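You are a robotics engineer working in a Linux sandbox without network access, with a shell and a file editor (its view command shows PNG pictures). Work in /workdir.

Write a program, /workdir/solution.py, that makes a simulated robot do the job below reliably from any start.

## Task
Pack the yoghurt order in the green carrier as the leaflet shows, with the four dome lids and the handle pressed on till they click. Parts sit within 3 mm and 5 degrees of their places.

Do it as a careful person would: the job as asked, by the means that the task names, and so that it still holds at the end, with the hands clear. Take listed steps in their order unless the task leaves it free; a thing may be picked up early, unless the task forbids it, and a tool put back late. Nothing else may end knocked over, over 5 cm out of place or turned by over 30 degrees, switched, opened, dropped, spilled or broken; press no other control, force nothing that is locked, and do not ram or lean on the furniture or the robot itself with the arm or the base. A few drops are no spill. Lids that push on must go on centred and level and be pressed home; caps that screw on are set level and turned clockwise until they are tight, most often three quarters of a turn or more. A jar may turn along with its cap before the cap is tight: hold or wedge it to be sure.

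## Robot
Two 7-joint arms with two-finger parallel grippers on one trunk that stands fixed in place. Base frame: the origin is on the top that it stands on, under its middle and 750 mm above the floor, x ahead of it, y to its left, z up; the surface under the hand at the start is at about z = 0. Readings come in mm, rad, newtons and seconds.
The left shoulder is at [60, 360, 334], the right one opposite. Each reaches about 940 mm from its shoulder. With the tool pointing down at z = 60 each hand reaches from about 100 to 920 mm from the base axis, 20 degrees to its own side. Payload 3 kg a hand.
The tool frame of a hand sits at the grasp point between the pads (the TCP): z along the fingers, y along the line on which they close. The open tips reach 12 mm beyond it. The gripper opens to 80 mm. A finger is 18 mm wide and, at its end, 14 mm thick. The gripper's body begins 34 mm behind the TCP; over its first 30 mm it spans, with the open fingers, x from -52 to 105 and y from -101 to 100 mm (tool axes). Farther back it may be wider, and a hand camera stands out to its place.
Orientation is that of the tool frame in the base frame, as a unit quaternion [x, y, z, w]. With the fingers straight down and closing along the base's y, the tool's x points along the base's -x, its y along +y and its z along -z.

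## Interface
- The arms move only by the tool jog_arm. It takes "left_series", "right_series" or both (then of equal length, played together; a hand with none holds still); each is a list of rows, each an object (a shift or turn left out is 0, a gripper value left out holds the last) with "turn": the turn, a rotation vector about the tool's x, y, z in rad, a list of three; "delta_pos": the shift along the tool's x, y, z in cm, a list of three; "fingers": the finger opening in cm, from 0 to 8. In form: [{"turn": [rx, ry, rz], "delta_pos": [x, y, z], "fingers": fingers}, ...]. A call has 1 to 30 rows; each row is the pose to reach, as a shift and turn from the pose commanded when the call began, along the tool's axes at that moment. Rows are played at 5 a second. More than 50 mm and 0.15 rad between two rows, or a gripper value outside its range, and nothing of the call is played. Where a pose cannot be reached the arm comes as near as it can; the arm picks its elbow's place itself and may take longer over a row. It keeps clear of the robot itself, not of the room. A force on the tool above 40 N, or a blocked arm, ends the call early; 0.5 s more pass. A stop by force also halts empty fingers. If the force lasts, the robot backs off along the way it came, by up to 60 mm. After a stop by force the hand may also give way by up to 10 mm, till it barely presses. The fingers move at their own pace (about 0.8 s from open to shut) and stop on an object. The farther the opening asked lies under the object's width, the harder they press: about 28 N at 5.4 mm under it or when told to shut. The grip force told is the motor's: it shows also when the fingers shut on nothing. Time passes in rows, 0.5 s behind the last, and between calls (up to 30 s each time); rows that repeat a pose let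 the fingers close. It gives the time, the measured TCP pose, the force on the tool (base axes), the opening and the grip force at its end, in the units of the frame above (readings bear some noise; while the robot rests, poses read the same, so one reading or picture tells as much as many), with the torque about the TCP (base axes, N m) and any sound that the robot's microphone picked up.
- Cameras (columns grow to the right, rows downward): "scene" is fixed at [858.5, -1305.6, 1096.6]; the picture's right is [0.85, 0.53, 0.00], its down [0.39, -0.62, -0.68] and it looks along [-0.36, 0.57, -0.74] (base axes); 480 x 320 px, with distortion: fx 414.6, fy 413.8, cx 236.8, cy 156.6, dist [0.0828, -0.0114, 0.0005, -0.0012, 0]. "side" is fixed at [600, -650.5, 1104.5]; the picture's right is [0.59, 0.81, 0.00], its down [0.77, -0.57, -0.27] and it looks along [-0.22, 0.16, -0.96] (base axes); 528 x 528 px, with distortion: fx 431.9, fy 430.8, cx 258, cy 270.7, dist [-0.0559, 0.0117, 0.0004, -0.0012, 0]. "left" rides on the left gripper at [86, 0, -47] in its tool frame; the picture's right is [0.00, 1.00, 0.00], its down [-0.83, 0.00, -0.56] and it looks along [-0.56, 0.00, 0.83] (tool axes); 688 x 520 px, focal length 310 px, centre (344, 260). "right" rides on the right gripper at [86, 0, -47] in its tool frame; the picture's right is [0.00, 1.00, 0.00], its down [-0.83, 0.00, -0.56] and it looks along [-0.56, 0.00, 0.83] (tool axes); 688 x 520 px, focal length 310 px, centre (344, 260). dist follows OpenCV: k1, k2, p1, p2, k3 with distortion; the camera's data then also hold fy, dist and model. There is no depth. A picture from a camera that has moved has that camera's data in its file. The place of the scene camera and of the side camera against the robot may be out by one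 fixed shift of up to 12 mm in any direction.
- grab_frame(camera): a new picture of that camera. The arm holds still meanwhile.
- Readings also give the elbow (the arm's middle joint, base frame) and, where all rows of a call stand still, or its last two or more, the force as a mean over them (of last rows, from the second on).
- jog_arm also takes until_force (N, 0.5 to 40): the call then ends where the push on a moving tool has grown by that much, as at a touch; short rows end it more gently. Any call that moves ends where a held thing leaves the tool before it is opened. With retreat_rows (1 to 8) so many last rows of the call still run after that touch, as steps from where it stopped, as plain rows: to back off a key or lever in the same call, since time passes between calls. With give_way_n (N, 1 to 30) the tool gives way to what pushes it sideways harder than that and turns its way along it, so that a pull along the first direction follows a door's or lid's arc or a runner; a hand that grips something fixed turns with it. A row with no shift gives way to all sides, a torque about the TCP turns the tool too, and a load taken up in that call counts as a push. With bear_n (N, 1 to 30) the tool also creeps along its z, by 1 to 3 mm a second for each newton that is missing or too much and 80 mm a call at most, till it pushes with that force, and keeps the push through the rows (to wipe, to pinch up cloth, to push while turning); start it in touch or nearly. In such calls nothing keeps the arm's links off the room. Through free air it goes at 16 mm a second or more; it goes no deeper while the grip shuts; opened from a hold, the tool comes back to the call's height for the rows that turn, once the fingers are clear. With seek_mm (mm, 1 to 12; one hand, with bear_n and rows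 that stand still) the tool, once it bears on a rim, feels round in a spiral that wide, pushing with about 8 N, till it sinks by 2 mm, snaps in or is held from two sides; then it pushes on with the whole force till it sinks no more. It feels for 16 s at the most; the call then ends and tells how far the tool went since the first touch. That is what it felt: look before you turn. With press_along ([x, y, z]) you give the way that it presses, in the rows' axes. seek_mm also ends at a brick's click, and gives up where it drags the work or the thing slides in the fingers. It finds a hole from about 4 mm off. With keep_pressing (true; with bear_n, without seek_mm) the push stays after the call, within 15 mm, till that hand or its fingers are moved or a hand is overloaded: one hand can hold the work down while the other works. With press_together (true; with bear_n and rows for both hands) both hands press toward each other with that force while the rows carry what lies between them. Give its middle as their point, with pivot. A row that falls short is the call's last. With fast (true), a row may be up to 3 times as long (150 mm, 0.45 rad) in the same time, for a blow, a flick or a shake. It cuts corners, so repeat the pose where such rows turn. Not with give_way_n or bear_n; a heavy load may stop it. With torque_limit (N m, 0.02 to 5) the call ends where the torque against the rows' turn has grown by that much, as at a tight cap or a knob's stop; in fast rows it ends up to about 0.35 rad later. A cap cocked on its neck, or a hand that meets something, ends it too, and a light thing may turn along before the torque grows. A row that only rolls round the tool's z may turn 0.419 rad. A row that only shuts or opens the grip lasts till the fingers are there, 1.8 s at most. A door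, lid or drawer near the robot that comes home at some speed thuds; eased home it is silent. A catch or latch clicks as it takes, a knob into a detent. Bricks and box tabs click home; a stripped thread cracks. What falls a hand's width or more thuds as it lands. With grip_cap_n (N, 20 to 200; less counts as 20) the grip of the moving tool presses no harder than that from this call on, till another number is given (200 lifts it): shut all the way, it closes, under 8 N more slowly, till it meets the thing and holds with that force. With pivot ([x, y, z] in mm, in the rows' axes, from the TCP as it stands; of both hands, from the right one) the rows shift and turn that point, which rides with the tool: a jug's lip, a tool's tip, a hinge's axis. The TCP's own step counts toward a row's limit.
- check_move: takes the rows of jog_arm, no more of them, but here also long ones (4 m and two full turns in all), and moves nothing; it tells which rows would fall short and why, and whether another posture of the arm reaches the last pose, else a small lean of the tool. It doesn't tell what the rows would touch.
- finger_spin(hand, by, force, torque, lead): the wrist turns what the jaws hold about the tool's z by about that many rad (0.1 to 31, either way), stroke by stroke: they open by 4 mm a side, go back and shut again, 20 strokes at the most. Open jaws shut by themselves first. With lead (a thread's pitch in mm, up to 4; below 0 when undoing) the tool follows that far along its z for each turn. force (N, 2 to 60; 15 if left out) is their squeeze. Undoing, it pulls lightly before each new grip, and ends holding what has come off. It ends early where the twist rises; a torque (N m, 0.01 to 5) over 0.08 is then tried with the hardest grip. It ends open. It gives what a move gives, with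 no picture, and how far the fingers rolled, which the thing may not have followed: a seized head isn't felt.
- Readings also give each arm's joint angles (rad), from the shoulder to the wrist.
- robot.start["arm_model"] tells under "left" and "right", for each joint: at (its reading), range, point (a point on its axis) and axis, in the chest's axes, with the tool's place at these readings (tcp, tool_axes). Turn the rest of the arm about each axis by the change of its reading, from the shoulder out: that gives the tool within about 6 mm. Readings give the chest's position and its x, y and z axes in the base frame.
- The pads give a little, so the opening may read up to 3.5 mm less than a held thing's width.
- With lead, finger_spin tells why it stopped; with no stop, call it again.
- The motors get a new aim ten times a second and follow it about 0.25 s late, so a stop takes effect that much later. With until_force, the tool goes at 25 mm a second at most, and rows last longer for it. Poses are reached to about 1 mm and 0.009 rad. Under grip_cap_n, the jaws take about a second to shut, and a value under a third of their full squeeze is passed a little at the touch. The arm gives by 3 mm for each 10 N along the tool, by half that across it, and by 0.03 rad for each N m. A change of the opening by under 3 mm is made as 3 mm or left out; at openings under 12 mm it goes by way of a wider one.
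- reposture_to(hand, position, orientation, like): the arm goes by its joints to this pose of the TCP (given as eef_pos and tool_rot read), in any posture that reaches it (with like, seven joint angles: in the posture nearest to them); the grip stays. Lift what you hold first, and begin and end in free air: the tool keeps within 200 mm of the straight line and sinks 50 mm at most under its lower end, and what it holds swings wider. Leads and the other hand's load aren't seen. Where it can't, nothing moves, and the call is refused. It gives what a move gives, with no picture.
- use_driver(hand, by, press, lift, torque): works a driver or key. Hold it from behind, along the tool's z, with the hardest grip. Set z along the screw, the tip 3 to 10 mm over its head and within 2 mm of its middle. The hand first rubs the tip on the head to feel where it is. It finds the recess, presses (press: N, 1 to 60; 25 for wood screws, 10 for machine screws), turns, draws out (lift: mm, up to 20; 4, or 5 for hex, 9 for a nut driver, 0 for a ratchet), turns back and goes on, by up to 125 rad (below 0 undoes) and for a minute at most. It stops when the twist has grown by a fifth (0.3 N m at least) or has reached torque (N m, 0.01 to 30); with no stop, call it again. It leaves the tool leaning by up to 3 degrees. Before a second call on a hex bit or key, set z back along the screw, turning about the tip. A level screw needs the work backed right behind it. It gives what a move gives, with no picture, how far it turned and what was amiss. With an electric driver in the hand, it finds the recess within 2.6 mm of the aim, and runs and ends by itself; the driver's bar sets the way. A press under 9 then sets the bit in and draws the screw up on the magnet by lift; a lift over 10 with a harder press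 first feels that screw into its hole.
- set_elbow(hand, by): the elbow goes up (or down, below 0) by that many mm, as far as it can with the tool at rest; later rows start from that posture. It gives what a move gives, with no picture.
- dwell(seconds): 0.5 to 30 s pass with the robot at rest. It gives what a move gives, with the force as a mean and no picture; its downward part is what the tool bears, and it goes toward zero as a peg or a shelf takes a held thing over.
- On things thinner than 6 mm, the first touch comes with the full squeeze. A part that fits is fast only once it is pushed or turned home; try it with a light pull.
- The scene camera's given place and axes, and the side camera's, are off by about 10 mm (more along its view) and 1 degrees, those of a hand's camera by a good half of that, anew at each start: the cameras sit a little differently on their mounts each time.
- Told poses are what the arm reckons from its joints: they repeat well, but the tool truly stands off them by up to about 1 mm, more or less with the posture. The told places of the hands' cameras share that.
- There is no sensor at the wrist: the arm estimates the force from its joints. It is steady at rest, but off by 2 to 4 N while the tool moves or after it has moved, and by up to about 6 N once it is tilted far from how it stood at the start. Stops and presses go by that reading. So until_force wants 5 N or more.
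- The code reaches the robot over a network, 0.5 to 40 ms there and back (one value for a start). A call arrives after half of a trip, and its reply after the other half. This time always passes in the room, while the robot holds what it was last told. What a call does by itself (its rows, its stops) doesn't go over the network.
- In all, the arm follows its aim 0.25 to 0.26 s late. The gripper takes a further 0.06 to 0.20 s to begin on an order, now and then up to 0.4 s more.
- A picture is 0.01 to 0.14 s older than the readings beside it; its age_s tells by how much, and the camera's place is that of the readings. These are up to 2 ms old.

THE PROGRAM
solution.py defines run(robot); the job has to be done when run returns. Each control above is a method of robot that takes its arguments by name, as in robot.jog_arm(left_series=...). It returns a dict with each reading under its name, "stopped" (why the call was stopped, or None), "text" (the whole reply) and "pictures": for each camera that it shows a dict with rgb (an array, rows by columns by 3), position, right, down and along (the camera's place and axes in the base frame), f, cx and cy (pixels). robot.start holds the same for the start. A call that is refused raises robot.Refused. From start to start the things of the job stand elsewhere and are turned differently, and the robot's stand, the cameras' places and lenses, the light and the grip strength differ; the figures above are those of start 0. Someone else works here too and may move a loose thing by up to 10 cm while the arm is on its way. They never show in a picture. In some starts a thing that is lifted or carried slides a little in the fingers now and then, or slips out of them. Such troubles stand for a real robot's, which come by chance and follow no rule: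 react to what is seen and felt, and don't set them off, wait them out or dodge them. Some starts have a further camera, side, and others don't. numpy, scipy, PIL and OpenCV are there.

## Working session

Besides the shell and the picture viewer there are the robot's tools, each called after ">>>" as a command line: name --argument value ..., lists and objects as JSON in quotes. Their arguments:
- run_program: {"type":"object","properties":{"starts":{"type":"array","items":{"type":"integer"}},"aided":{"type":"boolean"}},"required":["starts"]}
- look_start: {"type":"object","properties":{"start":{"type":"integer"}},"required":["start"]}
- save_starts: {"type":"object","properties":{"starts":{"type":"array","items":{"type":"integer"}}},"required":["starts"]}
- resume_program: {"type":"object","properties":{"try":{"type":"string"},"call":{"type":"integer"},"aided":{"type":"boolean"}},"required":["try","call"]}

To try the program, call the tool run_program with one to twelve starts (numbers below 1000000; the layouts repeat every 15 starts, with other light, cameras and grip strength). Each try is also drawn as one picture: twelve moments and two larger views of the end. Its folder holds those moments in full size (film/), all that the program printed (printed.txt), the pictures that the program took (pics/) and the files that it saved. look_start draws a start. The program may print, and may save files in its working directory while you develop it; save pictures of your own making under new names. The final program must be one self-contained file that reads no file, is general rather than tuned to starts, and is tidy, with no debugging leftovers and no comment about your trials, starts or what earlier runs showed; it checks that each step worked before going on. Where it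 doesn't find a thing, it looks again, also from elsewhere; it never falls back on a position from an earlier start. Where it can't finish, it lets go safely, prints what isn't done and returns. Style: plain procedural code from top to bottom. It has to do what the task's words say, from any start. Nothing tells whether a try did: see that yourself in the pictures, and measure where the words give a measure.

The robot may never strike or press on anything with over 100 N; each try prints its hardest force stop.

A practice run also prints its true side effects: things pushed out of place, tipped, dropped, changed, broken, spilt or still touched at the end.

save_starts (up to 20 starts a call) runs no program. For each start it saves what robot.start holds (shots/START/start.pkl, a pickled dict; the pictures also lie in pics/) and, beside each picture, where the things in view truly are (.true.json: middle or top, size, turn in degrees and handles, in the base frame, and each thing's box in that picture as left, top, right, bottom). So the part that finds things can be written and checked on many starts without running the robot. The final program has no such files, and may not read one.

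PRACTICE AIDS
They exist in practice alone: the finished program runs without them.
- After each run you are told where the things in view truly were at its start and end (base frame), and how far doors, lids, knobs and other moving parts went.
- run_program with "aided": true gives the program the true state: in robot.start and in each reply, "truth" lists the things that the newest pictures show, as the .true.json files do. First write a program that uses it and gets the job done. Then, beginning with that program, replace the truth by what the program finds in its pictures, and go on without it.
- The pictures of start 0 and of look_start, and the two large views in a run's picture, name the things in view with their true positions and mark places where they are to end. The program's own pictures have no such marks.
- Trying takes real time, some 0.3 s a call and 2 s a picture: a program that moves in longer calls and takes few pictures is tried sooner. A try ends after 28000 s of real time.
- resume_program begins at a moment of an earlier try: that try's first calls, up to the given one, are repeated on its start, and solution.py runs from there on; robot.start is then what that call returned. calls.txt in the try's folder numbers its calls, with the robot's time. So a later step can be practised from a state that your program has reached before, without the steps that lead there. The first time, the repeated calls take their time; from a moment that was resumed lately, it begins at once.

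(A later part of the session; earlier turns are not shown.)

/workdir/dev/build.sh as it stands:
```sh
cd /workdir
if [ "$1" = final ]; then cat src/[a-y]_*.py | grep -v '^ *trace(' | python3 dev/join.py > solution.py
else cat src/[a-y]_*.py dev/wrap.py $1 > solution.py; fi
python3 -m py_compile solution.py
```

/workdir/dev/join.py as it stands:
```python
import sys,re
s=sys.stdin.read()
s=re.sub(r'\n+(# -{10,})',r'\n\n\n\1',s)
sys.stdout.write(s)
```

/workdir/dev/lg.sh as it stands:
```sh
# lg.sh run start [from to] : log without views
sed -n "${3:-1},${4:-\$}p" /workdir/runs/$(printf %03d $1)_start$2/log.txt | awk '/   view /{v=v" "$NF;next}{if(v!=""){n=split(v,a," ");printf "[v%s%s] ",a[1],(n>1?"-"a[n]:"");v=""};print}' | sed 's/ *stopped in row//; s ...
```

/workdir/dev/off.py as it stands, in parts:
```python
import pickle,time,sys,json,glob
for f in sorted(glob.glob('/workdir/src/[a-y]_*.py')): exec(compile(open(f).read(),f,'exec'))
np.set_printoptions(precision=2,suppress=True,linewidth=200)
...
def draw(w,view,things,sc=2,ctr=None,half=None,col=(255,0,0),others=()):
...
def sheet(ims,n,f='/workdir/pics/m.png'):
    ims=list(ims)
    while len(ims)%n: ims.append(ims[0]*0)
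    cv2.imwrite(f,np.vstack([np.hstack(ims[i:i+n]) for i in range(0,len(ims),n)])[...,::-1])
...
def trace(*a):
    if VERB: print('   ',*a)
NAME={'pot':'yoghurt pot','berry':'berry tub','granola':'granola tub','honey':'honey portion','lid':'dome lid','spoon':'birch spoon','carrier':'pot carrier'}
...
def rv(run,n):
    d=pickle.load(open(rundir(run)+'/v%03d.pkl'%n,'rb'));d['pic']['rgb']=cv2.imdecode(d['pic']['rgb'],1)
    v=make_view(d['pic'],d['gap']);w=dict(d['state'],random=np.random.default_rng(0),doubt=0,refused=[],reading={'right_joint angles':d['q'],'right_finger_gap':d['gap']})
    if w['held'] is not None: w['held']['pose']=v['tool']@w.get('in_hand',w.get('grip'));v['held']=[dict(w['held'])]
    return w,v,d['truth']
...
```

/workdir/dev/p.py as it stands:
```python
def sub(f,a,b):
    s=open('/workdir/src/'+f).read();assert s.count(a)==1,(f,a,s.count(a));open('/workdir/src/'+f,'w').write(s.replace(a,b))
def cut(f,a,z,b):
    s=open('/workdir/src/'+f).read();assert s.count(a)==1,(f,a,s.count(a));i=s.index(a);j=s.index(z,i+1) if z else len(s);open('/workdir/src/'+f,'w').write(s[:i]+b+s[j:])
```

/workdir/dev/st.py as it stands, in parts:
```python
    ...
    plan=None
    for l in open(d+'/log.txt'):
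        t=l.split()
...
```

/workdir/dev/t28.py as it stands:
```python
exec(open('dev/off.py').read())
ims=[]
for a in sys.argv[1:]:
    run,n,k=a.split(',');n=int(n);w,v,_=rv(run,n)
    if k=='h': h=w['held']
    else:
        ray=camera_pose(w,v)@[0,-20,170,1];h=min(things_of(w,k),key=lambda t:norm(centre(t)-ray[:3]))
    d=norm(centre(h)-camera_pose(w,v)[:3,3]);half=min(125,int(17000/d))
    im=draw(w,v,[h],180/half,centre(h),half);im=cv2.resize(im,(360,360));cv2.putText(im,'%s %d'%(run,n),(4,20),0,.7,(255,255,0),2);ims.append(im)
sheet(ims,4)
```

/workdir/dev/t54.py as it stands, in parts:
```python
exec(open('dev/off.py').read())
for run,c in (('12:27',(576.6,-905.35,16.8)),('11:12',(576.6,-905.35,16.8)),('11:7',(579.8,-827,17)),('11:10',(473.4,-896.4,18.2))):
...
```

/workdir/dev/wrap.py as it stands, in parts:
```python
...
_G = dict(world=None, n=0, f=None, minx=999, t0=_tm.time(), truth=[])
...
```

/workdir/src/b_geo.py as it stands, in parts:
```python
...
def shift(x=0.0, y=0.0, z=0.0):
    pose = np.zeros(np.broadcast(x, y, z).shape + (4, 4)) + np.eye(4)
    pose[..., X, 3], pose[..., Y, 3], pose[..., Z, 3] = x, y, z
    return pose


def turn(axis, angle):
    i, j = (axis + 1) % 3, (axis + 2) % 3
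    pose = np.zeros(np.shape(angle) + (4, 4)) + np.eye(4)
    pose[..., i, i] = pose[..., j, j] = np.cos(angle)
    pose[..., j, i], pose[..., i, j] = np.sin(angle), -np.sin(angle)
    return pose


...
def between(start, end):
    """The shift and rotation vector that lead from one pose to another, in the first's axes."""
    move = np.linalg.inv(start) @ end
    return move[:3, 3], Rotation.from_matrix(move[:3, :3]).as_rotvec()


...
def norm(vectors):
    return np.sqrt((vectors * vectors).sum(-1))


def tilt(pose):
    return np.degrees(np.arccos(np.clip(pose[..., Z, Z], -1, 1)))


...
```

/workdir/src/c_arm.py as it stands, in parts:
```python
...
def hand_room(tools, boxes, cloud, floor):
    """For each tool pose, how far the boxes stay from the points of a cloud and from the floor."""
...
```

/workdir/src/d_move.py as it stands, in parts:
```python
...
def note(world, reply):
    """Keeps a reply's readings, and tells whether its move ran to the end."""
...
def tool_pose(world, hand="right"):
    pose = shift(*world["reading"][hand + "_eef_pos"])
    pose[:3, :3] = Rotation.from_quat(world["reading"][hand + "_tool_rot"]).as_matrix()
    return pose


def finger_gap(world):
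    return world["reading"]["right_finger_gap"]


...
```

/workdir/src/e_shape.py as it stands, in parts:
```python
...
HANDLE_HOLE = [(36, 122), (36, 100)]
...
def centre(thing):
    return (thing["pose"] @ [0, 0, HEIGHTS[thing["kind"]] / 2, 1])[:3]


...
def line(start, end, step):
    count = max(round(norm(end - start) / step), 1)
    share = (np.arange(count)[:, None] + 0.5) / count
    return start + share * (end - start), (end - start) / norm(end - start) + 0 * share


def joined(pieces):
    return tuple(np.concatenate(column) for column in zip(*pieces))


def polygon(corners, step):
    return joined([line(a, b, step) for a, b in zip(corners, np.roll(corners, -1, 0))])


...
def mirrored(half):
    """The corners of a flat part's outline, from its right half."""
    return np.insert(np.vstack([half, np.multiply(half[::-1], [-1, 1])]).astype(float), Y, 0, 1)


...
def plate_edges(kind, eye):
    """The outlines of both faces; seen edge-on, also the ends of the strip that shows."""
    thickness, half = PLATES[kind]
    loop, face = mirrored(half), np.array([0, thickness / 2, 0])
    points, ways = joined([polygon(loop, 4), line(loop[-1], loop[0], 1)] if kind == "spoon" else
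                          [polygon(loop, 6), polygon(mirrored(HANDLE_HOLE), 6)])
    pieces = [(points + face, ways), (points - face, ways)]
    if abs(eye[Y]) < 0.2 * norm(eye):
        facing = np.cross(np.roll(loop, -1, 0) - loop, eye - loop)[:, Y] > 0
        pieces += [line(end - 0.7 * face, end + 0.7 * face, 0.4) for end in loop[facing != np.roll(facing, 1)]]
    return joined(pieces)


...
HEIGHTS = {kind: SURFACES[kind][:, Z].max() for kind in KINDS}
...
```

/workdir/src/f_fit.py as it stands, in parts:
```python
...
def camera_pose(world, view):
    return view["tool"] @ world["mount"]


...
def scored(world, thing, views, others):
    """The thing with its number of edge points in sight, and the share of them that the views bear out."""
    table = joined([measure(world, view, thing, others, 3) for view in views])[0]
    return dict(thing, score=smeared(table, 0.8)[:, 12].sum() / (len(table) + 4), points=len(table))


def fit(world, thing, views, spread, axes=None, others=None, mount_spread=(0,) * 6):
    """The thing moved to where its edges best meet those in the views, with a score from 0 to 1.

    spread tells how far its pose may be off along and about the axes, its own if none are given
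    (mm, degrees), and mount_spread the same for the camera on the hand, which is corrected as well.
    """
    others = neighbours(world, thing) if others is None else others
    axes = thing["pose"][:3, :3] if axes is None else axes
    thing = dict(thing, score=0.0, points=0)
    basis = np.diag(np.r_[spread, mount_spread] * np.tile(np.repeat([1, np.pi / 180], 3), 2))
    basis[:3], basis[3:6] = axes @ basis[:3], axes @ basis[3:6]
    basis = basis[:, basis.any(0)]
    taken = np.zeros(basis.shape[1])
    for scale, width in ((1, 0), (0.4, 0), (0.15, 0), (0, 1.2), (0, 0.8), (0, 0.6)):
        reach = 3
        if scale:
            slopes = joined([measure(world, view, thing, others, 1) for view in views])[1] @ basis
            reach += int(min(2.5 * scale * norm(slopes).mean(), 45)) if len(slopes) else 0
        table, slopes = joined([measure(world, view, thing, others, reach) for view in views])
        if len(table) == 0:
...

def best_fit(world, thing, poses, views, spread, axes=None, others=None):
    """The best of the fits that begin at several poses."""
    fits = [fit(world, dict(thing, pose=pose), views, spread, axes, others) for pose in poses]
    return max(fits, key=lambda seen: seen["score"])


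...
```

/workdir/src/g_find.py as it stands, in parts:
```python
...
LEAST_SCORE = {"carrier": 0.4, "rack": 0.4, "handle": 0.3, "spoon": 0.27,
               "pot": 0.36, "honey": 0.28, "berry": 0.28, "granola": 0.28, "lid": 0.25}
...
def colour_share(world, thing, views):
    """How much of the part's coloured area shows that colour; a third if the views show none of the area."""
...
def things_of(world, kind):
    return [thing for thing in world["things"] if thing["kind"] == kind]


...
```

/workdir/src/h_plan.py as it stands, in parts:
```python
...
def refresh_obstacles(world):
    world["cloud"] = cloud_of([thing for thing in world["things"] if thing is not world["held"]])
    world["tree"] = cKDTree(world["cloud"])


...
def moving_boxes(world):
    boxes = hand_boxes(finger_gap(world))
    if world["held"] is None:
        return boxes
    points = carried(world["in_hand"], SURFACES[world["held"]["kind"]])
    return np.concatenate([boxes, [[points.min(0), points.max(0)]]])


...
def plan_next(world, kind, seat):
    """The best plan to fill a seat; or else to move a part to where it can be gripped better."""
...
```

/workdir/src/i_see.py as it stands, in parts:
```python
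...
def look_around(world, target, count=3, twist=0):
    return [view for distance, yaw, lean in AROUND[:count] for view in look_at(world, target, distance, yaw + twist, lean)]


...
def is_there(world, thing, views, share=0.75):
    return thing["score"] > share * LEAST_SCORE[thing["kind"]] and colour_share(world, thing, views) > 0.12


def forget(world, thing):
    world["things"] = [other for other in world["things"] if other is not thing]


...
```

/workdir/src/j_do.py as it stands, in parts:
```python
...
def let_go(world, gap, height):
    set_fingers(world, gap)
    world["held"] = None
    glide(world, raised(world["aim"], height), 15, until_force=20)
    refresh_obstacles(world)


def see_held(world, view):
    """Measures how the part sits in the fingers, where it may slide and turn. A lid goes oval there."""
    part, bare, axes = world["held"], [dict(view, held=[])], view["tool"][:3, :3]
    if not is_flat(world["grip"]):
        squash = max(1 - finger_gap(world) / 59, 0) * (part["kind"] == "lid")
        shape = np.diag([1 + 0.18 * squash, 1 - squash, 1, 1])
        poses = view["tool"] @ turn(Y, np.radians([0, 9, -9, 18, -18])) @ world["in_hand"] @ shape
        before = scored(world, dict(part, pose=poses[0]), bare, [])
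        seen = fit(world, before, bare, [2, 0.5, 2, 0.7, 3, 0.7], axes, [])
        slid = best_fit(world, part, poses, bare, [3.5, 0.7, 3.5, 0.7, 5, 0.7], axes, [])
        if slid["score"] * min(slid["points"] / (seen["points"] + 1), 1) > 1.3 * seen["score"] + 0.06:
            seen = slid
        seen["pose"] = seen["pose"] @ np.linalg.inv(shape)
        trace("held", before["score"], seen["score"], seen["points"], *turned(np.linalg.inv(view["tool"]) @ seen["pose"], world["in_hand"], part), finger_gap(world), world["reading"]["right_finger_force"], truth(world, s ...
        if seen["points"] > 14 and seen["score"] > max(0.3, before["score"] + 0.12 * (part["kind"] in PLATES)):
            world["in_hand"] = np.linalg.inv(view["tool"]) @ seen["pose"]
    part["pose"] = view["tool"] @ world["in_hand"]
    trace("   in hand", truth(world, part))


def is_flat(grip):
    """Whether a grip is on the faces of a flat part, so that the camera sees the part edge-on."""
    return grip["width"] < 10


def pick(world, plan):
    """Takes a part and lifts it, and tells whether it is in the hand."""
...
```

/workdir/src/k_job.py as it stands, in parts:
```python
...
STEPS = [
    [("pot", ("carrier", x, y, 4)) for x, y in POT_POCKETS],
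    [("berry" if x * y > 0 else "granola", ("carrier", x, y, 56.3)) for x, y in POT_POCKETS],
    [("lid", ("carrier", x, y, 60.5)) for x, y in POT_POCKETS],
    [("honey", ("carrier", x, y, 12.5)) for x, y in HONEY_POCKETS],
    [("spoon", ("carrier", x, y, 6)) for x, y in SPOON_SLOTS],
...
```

View /workdir/runs/014_start37/film.png

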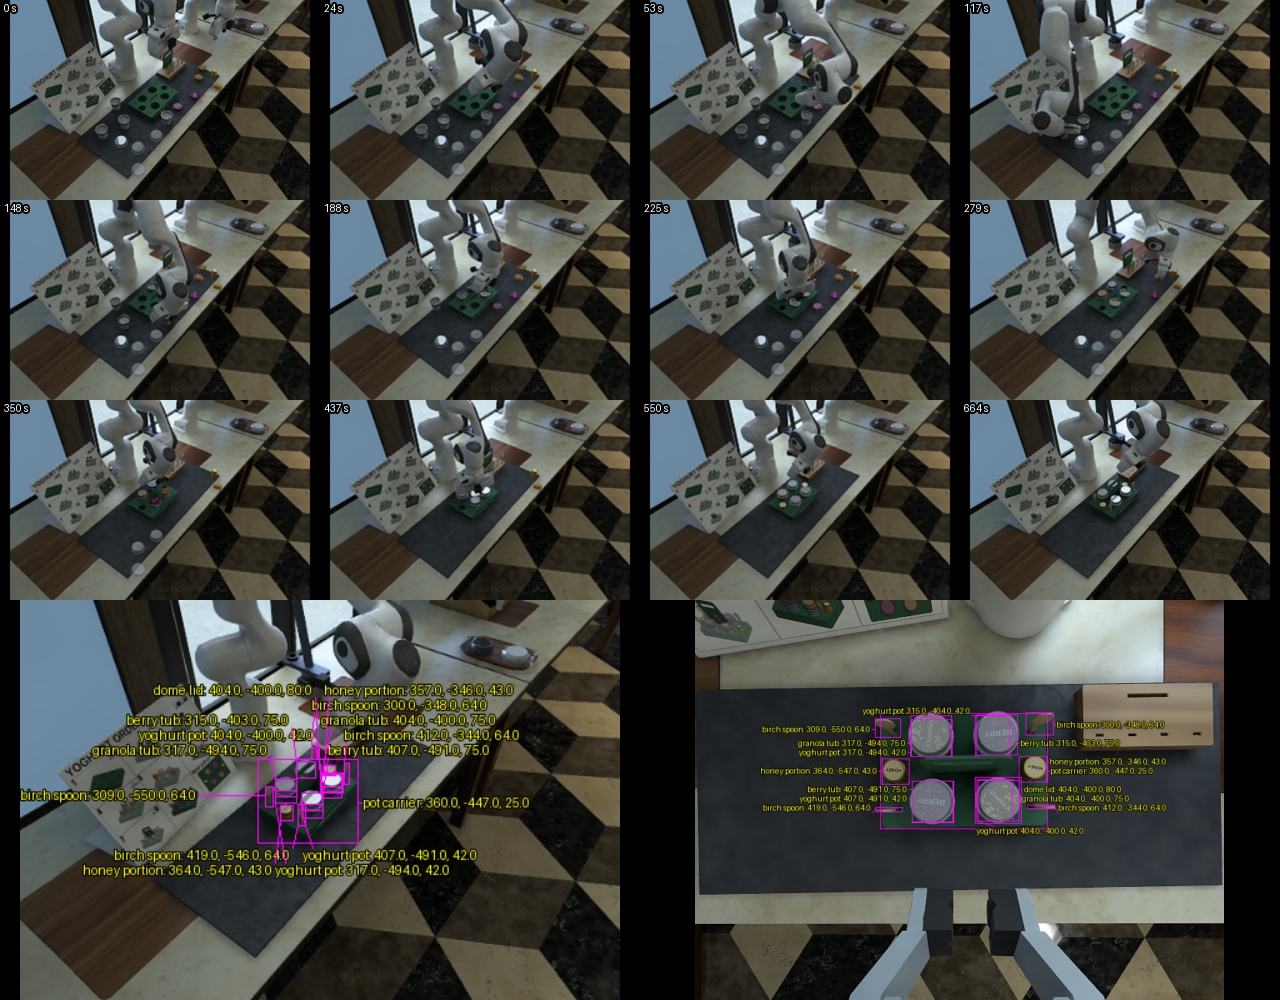

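```bash
cd /workdir; W=135 sh dev/lg.sh 14 33 | awk '/c39[0-9] |c4[0-7][0-9] /' | grep -v 'in hand' | grep -v 'carrier 0' | cut -c1-135 | head -60; W=150 sh dev/lg.sh 14 31 | grep -A8 'stock' | head -14
```

```text
 629.9 c390 inserted -0.06 [1.1, -0.1, 2.1] 23.20
 633.0 c393 confirm 0.70 74 [0. -1.5 1.4] 0.75 err [-0.6 1.2 0.8] tilt 0
 633.0 c393 PLAN spoon (-101, 55) [268.2 -231.9 62.7] 0.88 cost 6.44 lean 30.00 w 23 drop 16 True
[v127] 636.4 c396 rack 0.88 69 [-0.1 -0.1 -0.1]
 636.4 c396 see 0.43 74 [0.2 0.3 -0. ] 0.41 err [-0.7 0.3 0.6] tilt 0
[v128] 638.2 c398 rack 0.84 63 [-0.3 -0.1 0.1]
 638.2 c398 see 0.52 74 [0.1 0.2 -0. ] 0.15 err [-0.7 0.4 0.7] tilt 0
 641.7 c400 gripped 23.20 16.80
 643.4 c401 lifted 23.20 17.10
[v129] 643.4 c402 held 0.63 0.68 88 [0.7 -0.2 -0.6] [-0.3 -0.2 -0.1] 23.20 17.10 err [-1.3 -0.6 1.4] tilt 0 
 643.4 c402 bring ((3.3), 16, array([-0.6, 0. , -0. , 2.5, 0.5, 1. , 0.6]))
[v130] 649.4 c406 held 0.12 0.51 82 [1.7 -2.4 -0. ] [2.2 3.3 1.2] 23.20 17.10 err [0.1 3.3 0.8] tilt 3 SLID
[v131] 651.2 c408 held 0.48 0.59 84 [-0.8 0.1 -0.1] [0.6 0.2 0.2] 23.20 16.80 err [-0.1 2.2 0.9] tilt 5 
 653.8 c410 ! 5 FORCE None [6. 0.8 -11.9] 
 653.8 c410 inserted 13.32 [0.6, 0.3, 2.5] 23.20
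[v132] 654.7 c412 held 0.31 0.56 79 [0.2 -0.4 1. ] [1.1 -0.5 0.5] 23.20 17.70 err [-0.2 3.5 0.1] tilt 4 
 657.4 c414 ! 5 FORCE None [5.9 0.8 -11. ] 
 657.4 c414 inserted 12.52 [0.2, 1.2, 1.8] 23.20
[v133] 658.3 c416 held 0.18 0.76 77 [-1.7 -0.2 -1.8] [0.8 -3.1 0.4] 23.20 17.30 err [-0.6 1.4 0.1] tilt 3 
 661.0 c418 ! 5 FORCE None [5.3 1. -11.3] 
 661.0 c418 inserted 12.48 [1.0, -0.3, 0.2] 23.20
[v134] 662.0 c420 held 0.32 0.77 77 [0.4 -0.4 -0.3] [0.6 0.6 0.2] 23.20 17.50 err [-0.8 1.5 0.9] tilt 2 
 664.8 c422 ! 5 FORCE None [7. 0.9 -10.5] 
 664.8 c422 inserted 12.66 [1.1, 0.1, 1.5] 23.20
 673.6 c430 bring ((3.5), 8, array([-0.2, -0.1, -0.2, 2.7, -1. , 0.7, -1.1]))
[v138] 677.5 c432 held 0.30 0.50 76 [2.4 -0.4 -1.4] [0.9 2.3 0.3] 23.20 17.20 err [0.3 0.1 2.7] tilt 1 
[v139] 679.3 c434 held 0.46 0.55 75 [1.6 0.2 -1.8] [0. -1.6 -0.1] 23.20 18.20 err [0.3 -0.6 4.7] tilt 1 
 681.9 c436 ! 5 FORCE None [9.8 1.8 -19.9] 
 681.9 c436 inserted 22.26 [1.4, 0.1, 2.5] 23.20
[v140] 682.8 c438 held 0.31 0.54 75 [1.1 0.4 -1.4] [-0.3 -0.5 -0.3] 22.90 16.80 err [1. -0.5 3.4] tilt 2 
 685.3 c440 ! 4 FORCE None [11.3 2. -19.9] 
 685.3 c440 inserted 22.95 [1.6, -0.3, 0.9] 22.90
[v141] 686.2 c442 held 0.15 0.58 74 [1.1 0.7 -1.3] [-1. -0.5 -0.7] 22.90 18.90 err [0.4 -1.3 4.9] tilt 2 
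 688.6 c444 ! 3 FORCE None [10.3 2.6 -22.3] 
 688.6 c444 inserted 24.70 [2.1, 0.4, 1.4] 22.90
[v142] 689.3 c446 held 0.16 0.51 79 [0.3 0.4 1.1] [-0.7 1.8 -0.5] 22.90 18.40 err [0.5 -1.9 3.1] tilt 3 
 691.7 c448 ! 4 FORCE None [11.1 1.3 -20.9] 
 691.7 c448 inserted 23.68 [0.6, 0.9, 1.1] 22.90
 700.9 c456 bring ((4.2), 16, array([-0.6, -0.1, 0.2, 2.7, -0.9, 0.6, -1.1]))
[v146] 704.7 c458 held 0.17 0.45 84 [0.3 0.4 1.6] [-0.7 2.6 -0.5] 22.90 18.90 err [0.4 -3.4 2.3] tilt 3 
[v147] 706.4 c460 held 0.40 0.44 83 [-0.7 -0.1 1.5] [-0.4 -0.8 -0.3] 22.90 18.70 err [0.1 -3.6 0.2] tilt 5 
 709.0 c462 ! 5 FORCE None [5.7 0.4 -12.6] 
 709.0 c462 inserted 13.80 [1.9, 1.0, 0.7] 22.90
[v148] 709.9 c464 held 0.21 0.40 89 [-1.3 0.5 -0.1] [-0.9 1.8 -0.4] 22.90 17.90 err [0.2 -2.2 0.9] tilt 6 
 712.3 c466 ! 4 FORCE None [4.5 0.3 -12. ] 
 712.3 c466 inserted 12.84 [0.3, 1.1, 1.7] 22.90
[v149] 713.2 c468 held 0.38 0.41 89 [-0.7 0.1 0.2] [-0.2 0.2 -0.1] 22.90 18.70 err [0.2 -1.5 0.6] tilt 7 
 716.0 c470 ! 5 FORCE None [4.2 1. -11.6] 
 716.0 c470 inserted 12.39 [1.3, -1.0, 2.6] 22.90
[v150] 716.9 c472 held 0.07 0.54 88 [-2.1 0.7 -1.6] [-0.9 -8.3 -0.5] 22.90 18.70 err [0.3 0.4 1.1] tilt 10 SLID
 720.4 c474 inserted 0.07 [1.4, -0.9, 1.6] 22.90
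 723.5 c477 confirm 0.48 74 [0.1 1.2 1.5] 0.45 err [-0.2 0.7 0.7] tilt 0
 723.5 c477 PLAN handle (0, 0) [207.2 -156.9 82.2] 0.56 cost 4.72 lean 30.00 w 4 drop 0 True
 47.1 c37 stock 0 {}
 47.1 c37 aslant granola [372.9 -56.8 17.2] 11.99 0.55
[v17-19] 84.7 c43 aslant granola [372.7 -56.9 13.8] 14.57 0.62
 84.7 c43 aslant lid [565.6 -502.6 18.4] 12.24 0.47
[v20-22] 95.3 c49 carrier 0.73 527 [-0.4 -0.4 -0.2]
 95.3 c49 gone berry [378.3 -301.4 18.7] 0.53
 95.3 c49 cands berry []
 95.3 c49 aslant lid [565.4 -503.3 16. ] 12.75 0.68
 95.3 c49 PLAN pot (45, 45) [387.3 -803.2 37.7] 0.42 cost 2.16 lean 30.00 w 54 drop 0 True
```

```bash
cd /workdir; python3 dev/t28.py 14:33,128,h 14:33,129,h 14:33,130,h 14:33,131,h 14:33,132,h 14:33,139,h 14:33,147,h 14:33,151,h
```

```text
Traceback (most recent call last):
  File "/workdir/dev/t28.py", line 8, in <module>
    d=norm(centre(h)-camera_pose(w,v)[:3,3]);half=min(125,int(17000/d))
           ~~~~~~^^^
  File "/workdir/src/e_shape.py", line 46, in centre
    return (thing["pose"] @ [0, 0, HEIGHTS[thing["kind"]] / 2, 1])[:3]
            ~~~~~^^^^^^^^
TypeError: 'NoneType' object is not subscriptable
```

View /workdir/pics/m.png

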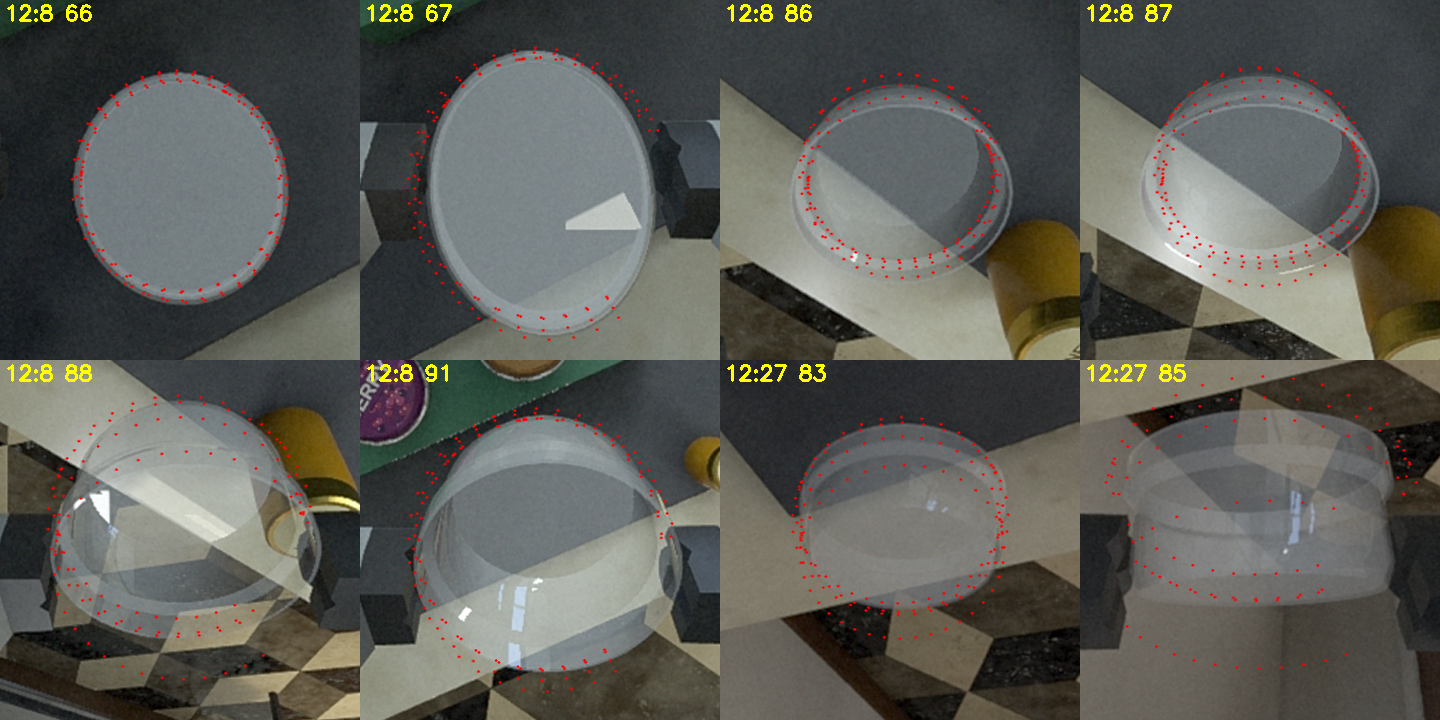

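```bash
cd /workdir; python3 dev/t28.py 14:33,129,h 14:33,130,h 14:33,131,h 14:33,134,h 14:33,139,h 14:33,142,h 14:33,147,h 14:33,150,h
```

```text
(no output)
```

View /workdir/pics/m.png

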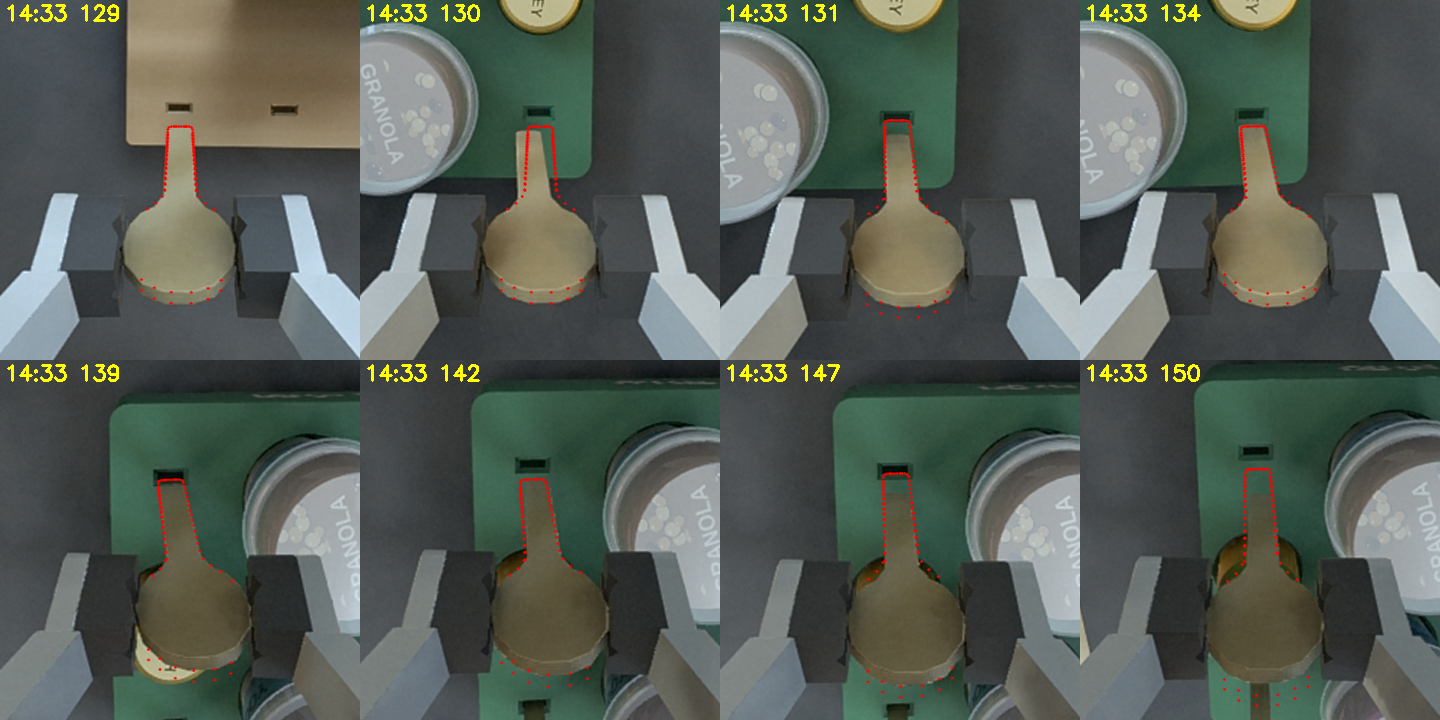

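```bash
cd /workdir; cat > /tmp/e.py <<'EOF'
exec(open('/workdir/dev/p.py').read())
sub('f_fit.py','''def fit(world, thing, views, spread, axes=None, others=None, mount_spread=(0,) * 6):''','''def fit(world, thing, views, spread, frame=None, others=None, mount_spread=(0,) * 6):''')
sub('f_fit.py','''    spread tells how far its pose may be off along and about the axes, its own if none are given
    (mm, degrees), and mount_spread the same for the camera on the hand, which is corrected as well.
''','''    spread tells how far its pose may be off along and about a frame's axes, its own if none is given
    (mm, degrees), and mount_spread the same for the camera on the hand, which is corrected as well.
''')
sub('f_fit.py','''    axes = thing["pose"][:3, :3] if axes is None else axes
''','''    frame = thing["pose"] @ shift(z=HEIGHTS[thing["kind"]] / 2) if frame is None else frame
''')
sub('f_fit.py','''    basis[:3], basis[3:6] = axes @ basis[:3], axes @ basis[3:6]
''','''    basis[3:6] = frame[:3, :3] @ basis[3:6]
    basis[:3] = frame[:3, :3] @ basis[:3] + np.cross(basis[3:6], centre(thing) - frame[:3, 3], axis=0)
''')
sub('f_fit.py','''def best_fit(world, thing, poses, views, spread, axes=None, others=None):''','''def best_fit(world, thing, poses, views, spread, frame=None, others=None):''')
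sub('f_fit.py','''views, spread, axes, others) for pose in poses]''','''views, spread, frame, others) for pose in poses]''')
sub('j_do.py','''    part, bare, axes = world["held"], [dict(view, held=[])], view["tool"][:3, :3]
''','''    part, bare, tool = world["held"], [dict(view, held=[])], view["tool"]
''')
sub('j_do.py','''        poses = view["tool"] @ turn(Y''','''        rock = 2.5 if part["kind"] == "spoon" else 0.7
        poses = tool @ turn(Y''')
sub('j_do.py','''[2, 0.5, 2, 0.7, 3, 0.7], axes, [])''','''[2, 0.5, 2, rock, 3, rock], tool, [])''')
sub('j_do.py','''[3.5, 0.7, 3.5, 0.7, 5, 0.7], axes, [])''','''[3.5, 0.7, 3.5, rock, 5, rock], tool, [])''')
sub('j_do.py','''            world["in_hand"] = np.linalg.inv(view["tool"]) @ seen["pose"]
    part["pose"] = view["tool"] @ world["in_hand"]''','''            world["in_hand"] = np.linalg.inv(tool) @ seen["pose"]
    part["pose"] = tool @ world["in_hand"]''')
EOF
cp -r src /tmp/src014; python3 /tmp/e.py
cat > dev/t55.py <<'EOF'
exec(open('dev/off.py').read())
import re
# replays the in-hand tracking of edge-held spoons; prints the error against the truth
def replay(d):
    out=[];cur=None
    for l in open(d+'/log.txt'):
        t=l.split()
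        if len(t)>3 and t[2]=='view': v=int(t[3])
        if len(t)>3 and t[2]=='PLAN': kind=t[3];cur=None
        if len(t)>3 and t[2]=='held' and kind==KIND:
            run='%d:%s'%(int(d.split('/')[-1][:3]),d.split('start')[1]);w,view,T=rv(run,v)
            if is_flat(w['grip']) or w['held'] is None: continue
            if cur is not None: w['in_hand']=cur
            see_held(w,view);cur=w['in_hand'];p=w['held']
            TT=[a for a in T if a['name']==NAME[KIND]]
            if not TT: continue
            a=min(TT,key=lambda a:norm(centre(p)-a['centre']));e=centre(p)-a['centre']
            if norm(e)<25: out.append((run,v,norm(e[:2]),e[2],tilt(p['pose'])-a['tilt'],scored(w,p,[dict(view,held=[])],[])['score']))
    return out
KIND=sys.argv[1]
R=[r for a in sys.argv[2:] for d in sorted(glob.glob('/workdir/runs/'+a)) for r in replay(d)]
A=np.array([r[2:] for r in R]);print(len(A),'xy',np.percentile(A[:,0],[50,90,100]),'z',np.percentile(abs(A[:,1]),[50,90,100]),'tilt',np.percentile(abs(A[:,2]),[50,90,100]),'score',np.percentile(A[:,3],[0,10,50]))
for r in R:
    if r[2]>2.5 or abs(r[4])>2.5: print(r[0],r[1],np.array(r[2:]))
EOF
export OMP_NUM_THREADS=1; time python3 dev/t55.py spoon '014_start3[3-6]'
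```

```text
Traceback (most recent call last):
  File "/workdir/dev/t55.py", line 21, in <module>
    R=[r for a in sys.argv[2:] for d in sorted(glob.glob('/workdir/runs/'+a)) for r in replay(d)]
                                                                                       ~~~~~~^^^
  File "/workdir/dev/t55.py", line 14, in replay
    see_held(w,view);cur=w['in_hand'];p=w['held']
    ~~~~~~~~^^^^^^^^
  File "/workdir/src/j_do.py", line 35, in see_held
    trace("held", before["score"], seen["score"], seen["points"], *turned(np.linalg.inv(view["tool"]) @ seen["pose"], world["in_hand"], part), finger_gap(world), world["reading"]["right_finger_force"], truth(world, seen), "SLID" * (seen is slid))
                                                                                                                                                                  ~~~~~~~~~~~~~~~~^^^^^^^^^^^^^^^^^^^^^^
KeyError: 'right_finger_force'

real	0m0.796s
user	0m0.720s
sys	0m0.040s
```

```bash
cd /workdir; sed -i "s/'right_finger_gap':d\['gap'\]}/'right_finger_gap':d['gap'],'right_finger_force':17}/" dev/off.py; sed -i "s#glob.glob('/workdir/src/\[a-y\]_\*.py')#glob.glob(__import__('os').environ.get('SRC','/workdir/src')+'/[a-y]_*.py')#" dev/off.py; export OMP_NUM_THREADS=1; (python3 dev/t55.py spoon '014_start*' > /tmp/a.txt &  SRC=/tmp/src014 python3 dev/t55.py spoon '014_start*' > /tmp/b.txt; wait); cat /tmp/a.txt; echo OLD; head -1 /tmp/b.txt; wc -l /tmp/b.txt
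```

```text
137 xy [0.8  1.53 4.06] z [0.9 1.7 5. ] tilt [0.   1.   6.14] score [0.33 0.46 0.61]
14:33 146 [ 3.92  3.06 -0.68  0.45]
14:33 147 [ 4.06  2.64 -5.    0.4 ]
14:33 148 [ 3.57  1.34 -5.11  0.38]
14:33 149 [ 3.48  1.46 -6.14  0.36]
14:35 132 [2.99 0.22 3.05 0.45]
14:36 130 [ 3.8  -0.32  3.78  0.44]
14:37 115 [ 1.58 -0.12  3.81  0.49]
14:40 130 [1.93 0.29 3.4  0.51]
OLD
137 xy [0.76 1.62 3.57] z [1.02 2.01 5.  ] tilt [0. 1. 7.] score [0.33 0.47 0.61]
7 /tmp/b.txt
```

```bash
cd /workdir; cat > dev/t56.py <<'EOF'
exec(open('dev/off.py').read())
ims=[]
for a in sys.argv[1:]:
    run,n=a.split(',');n=int(n);w,v,T=rv(run,n);see_held(w,v);h=w['held']
    a=min([a for a in T if a['name']==NAME[h['kind']]],key=lambda a:norm(centre(h)-a['centre']))
    # wide search
    P=[v['tool']@shift(x,0,z)@turn(Y,np.radians(r))@w['in_hand'] for x in (-3,0,3) for z in (-3,0,3) for r in (-8,-4,0,4,8)]
    b=best_fit(w,h,P,[dict(v,held=[])],[1.5,.5,1.5,2,2,2],v['tool'],[])
    print(run,n,'%.2f'%scored(w,h,[dict(v,held=[])],[])['score'],centre(h)-a['centre'],'%.1f'%tilt(h['pose']),'| wide %.2f'%b['score'],centre(b)-a['centre'],'%.1f'%tilt(b['pose']),a['tilt'],between(np.linalg.inv(w['grip']['pose']),np.linalg.inv(v['tool'])@b['pose'])[1]*57,(np.linalg.inv(v['tool'])@b['pose']@w['grip']['pose'])[:3,3])
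    for t in (h,b):
        d=norm(centre(h)-camera_pose(w,v)[:3,3]);half=min(125,int(14000/d))
        im=draw(w,v,[t],180/half,centre(h)+[0,0,18],half);im=cv2.resize(im,(360,360));cv2.putText(im,'%s %d'%(run,n),(4,20),0,.7,(255,255,0),2);ims.append(im)
sheet(ims,4)
EOF
OMP_NUM_THREADS=1 python3 dev/t56.py 14:33,130 14:33,147 14:35,132 14:36,130
```

```text
14:33 130 0.78 [0.19 1.28 0.53] 3.2 | wide 0.79 [0.2  1.44 0.81] 3.2 3 [ 1.16 -3.05  0.35] [ 0.76 -0.05 -0.51]
14:33 147 0.40 [ 0.06 -3.55  1.87] 0.0 | wide 0.52 [ 0.19 -0.4   1.65] 5.3 5 [-0.35 -2.38  0.29] [ 2.6  -0.05 -3.71]
14:35 132 0.45 [-2.96 -0.39  0.22] 3.0 | wide 0.52 [-0.27 -0.32 -0.01] 0.0 0 [-0.15  0.96 -0.47] [-0.3   0.08  0.32]
14:36 130 0.44 [-3.68  0.98 -0.32] 3.8 | wide 0.51 [-1.67  0.87  3.86] 1.7 0 [ 1.8   0.15 -0.97] [ 3.25  0.32 -1.94]
```

View /workdir/pics/m.png

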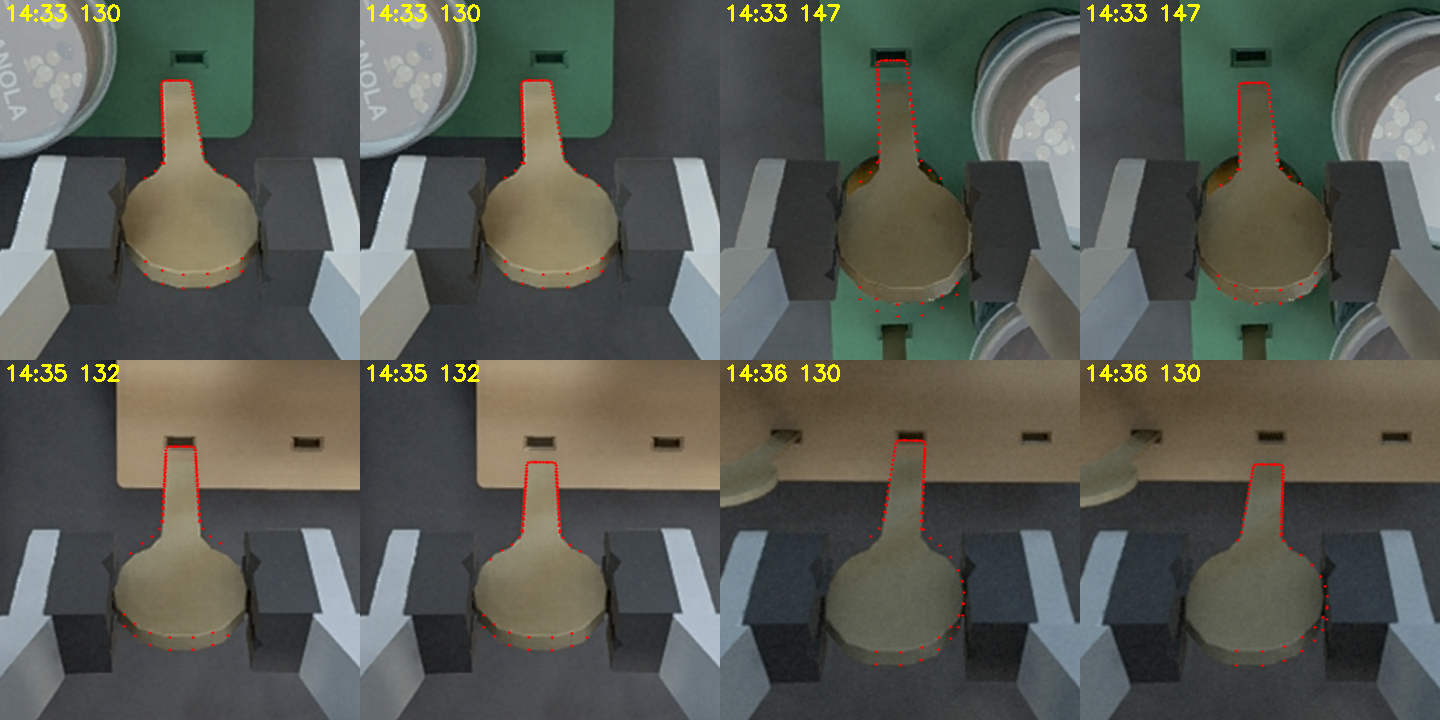

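```bash
cd /workdir; cat > /tmp/e.py <<'EOF'
exec(open('/workdir/dev/p.py').read())
sub('e_shape.py','''    points, ways = joined([polygon(loop, 4), line(loop[-1], loop[0], 1)] if kind == "spoon" else
                          [polygon(loop, 6), polygon(mirrored(HANDLE_HOLE), 6)])
''','''    if kind == "spoon":
        points, ways = joined([line(a, b, 4 if abs(a - b)[Z] > 20 else 1.5) for a, b in zip(loop, np.roll(loop, -1, 0))])
    else:
        points, ways = joined([polygon(loop, 6), polygon(mirrored(HANDLE_HOLE), 6)])
''')
cut('j_do.py','''        rock = 2.5''','''        seen["pose"] = seen''','''        rock, bias = (2, 1) if part["kind"] == "spoon" else (0.7, 1.4)
        poses = tool @ turn(Y, np.radians([0, 5, -5, 10, -10, 18, -18])) @ world["in_hand"] @ shape
        before = scored(world, dict(part, pose=poses[0]), bare, [])
        seen = fit(world, before, bare, [1.5, 0.5, 1.5, rock, 2, rock], tool, [])
        slid = best_fit(world, part, poses, bare, [3, 0.6, 3, rock, 3.5, rock], tool, [])
        if slid["score"] * min(slid["points"] / (seen["points"] + 1), 1) > bias * seen["score"] + 0.03:
            seen = slid
''')
EOF
python3 /tmp/e.py;  export OMP_NUM_THREADS=1; (python3 dev/t55.py spoon '014_start*' > /tmp/a.txt &  python3 dev/t55.py spoon '012_start*' > /tmp/b.txt; wait); cat /tmp/a.txt /tmp/b.txt
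```

```text
137 xy [0.73 1.33 1.83] z [0.89 1.7  2.4 ] tilt [0.   1.   1.19] score [0.33 0.47 0.57]
116 xy [0.73 1.36 1.88] z [1.02 1.97 4.72] tilt [0.   1.   2.63] score [0.31 0.46 0.58]
12:22 127 [1.37 3.98 2.63 0.63]
```

```bash
cd /workdir; export OMP_NUM_THREADS=1; for k in berry honey lid pot; do (python3 dev/t55.py $k '014_start*' > /tmp/a.txt &  SRC=/tmp/src014 python3 dev/t55.py $k '014_start*' > /tmp/b.txt; wait); echo $k; head -6 /tmp/a.txt; echo -n 'OLD '; head -1 /tmp/b.txt; done
```

```text
berry
75 xy [0.82 1.35 3.88] z [1.11 1.93 2.46] tilt [1.42 2.   3.  ] score [0.3  0.34 0.44]
14:31 53 [ 0.89 -0.58 -3.    0.45]
14:31 54 [ 0.54 -0.48 -3.    0.44]
14:38 60 [ 0.78 -1.65 -3.    0.47]
14:38 65 [ 0.43 -0.63 -2.64  0.44]
14:42 89 [ 3.88 -1.91  0.14  0.38]
OLD 75 xy [0.79 1.32 4.  ] z [1.04 1.96 2.46] tilt [1.4 2.  7. ] score [0.31 0.35 0.45]
honey
75 xy [0.63 1.14 1.84] z [0.38 1.03 1.64] tilt [0. 2. 4.] score [0.42 0.61 0.68]
14:37 97 [ 1.73  0.53 -3.    0.68]
14:37 98 [ 1.    0.52 -3.39  0.67]
14:37 99 [ 1.84  0.32 -4.    0.69]
14:42 127 [ 0.91  0.03 -3.    0.67]
OLD 75 xy [0.64 1.26 2.1 ] z [0.39 1.04 1.9 ] tilt [0. 2. 4.] score [0.44 0.61 0.69]
lid
37 xy [0.68 1.26 1.96] z [0.56 1.24 2.63] tilt [1.   2.   2.07] score [0.09 0.13 0.19]
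OLD 37 xy [0.68 1.29 1.93] z [0.56 1.24 2.69] tilt [1.   2.   2.11] score [0.09 0.13 0.19]
pot
151 xy [0.91 1.65 2.26] z [0.71 1.77 2.8 ] tilt [0. 1. 3.] score [0.4  0.55 0.63]
14:34 58 [ 0.6   0.02 -3.    0.71]
14:38 29 [ 0.84  0.61 -3.    0.7 ]
14:38 30 [ 1.79  0.68 -3.    0.71]
OLD 151 xy [0.92 1.65 2.49] z [0.66 1.9  2.8 ] tilt [0.   1.   3.25] score [0.39 0.55 0.63]
```

```bash
cd /workdir; cat > /tmp/e.py <<'EOF'
exec(open('/workdir/dev/p.py').read())
sub('i_see.py','''    return thing["score"] > share * LEAST_SCORE[thing["kind"]] and colour_share(world, thing, views) > 0.12
''','''    score = thing["score"] / LEAST_SCORE[thing["kind"]]
    return score > 1.5 or score > share and colour_share(world, thing, views) > 0.12
''')
EOF
python3 /tmp/e.py
cat > dev/x3.py <<'EOF'

def drop(world,rnd,moving):
    """dev: lets the held part fall, at rest or while moving towards the carrier"""
    rows=[{'fingers':(finger_gap(world)+8)/10}]*2
    if moving:
        to=things_of(world,'carrier')[0]['pose'][:3,3]-world['aim'][:3,3];to[2]=0;to/=norm(to)
        n=int(rnd.integers(3,6));end=shift(*(to*rnd.uniform(15,35)*n+[0,0,rnd.uniform(5,20)*n]))@world['aim']
        if hand_room(np.array([end,(end+world['aim'])/2]),moving_boxes(world),world['cloud'],8).min()>8:
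            mv=between(world['aim'],end)[0]
            rows=[{'delta_pos':list(mv*(i+1)/n/10)} for i in range(n)];rows[-3]['fingers']=(finger_gap(world)+8)/10;world['aim']=end
    note(world,world['robot'].jog_arm(right_series=rows));note(world,world['robot'].dwell(seconds=1.5))
    trace('DROP',world['held']['kind'],moving,tool_pose(world)[:3,3])
_pack=pack
def pack(world):
    rnd=np.random.default_rng(int(abs(things_of(world,'carrier')[0]['pose'][0,3])*1000))
    plates=STEPS[4:];del STEPS[4:];_pack(world);STEPS.extend(plates)
    for kind,seat in [plates[0][0],plates[0][1],plates[1][0],plates[0][2]]:
        world['doubt']=2;plan=plan_next(world,kind,seat)
        if plan and pick(world,plan):
            part=world['held'];drop(world,rnd,rnd.uniform()<.6)
            part['pose']=tool_pose(world)@world['in_hand'];let_go(world,world['grip']['opening'],20);forget(world,part);refresh_obstacles(world)
            trace('AROUND',kind,_G['n']);look_around(world,[*centre(part)[:2],30],3,0)
            trace('TRUE',[(a['centre'],a['tilt']) for a in _G['truth'] if a['name']=='birch spoon'])
EOF
sh dev/build.sh dev/x3.py
```

```text
(no output)
```

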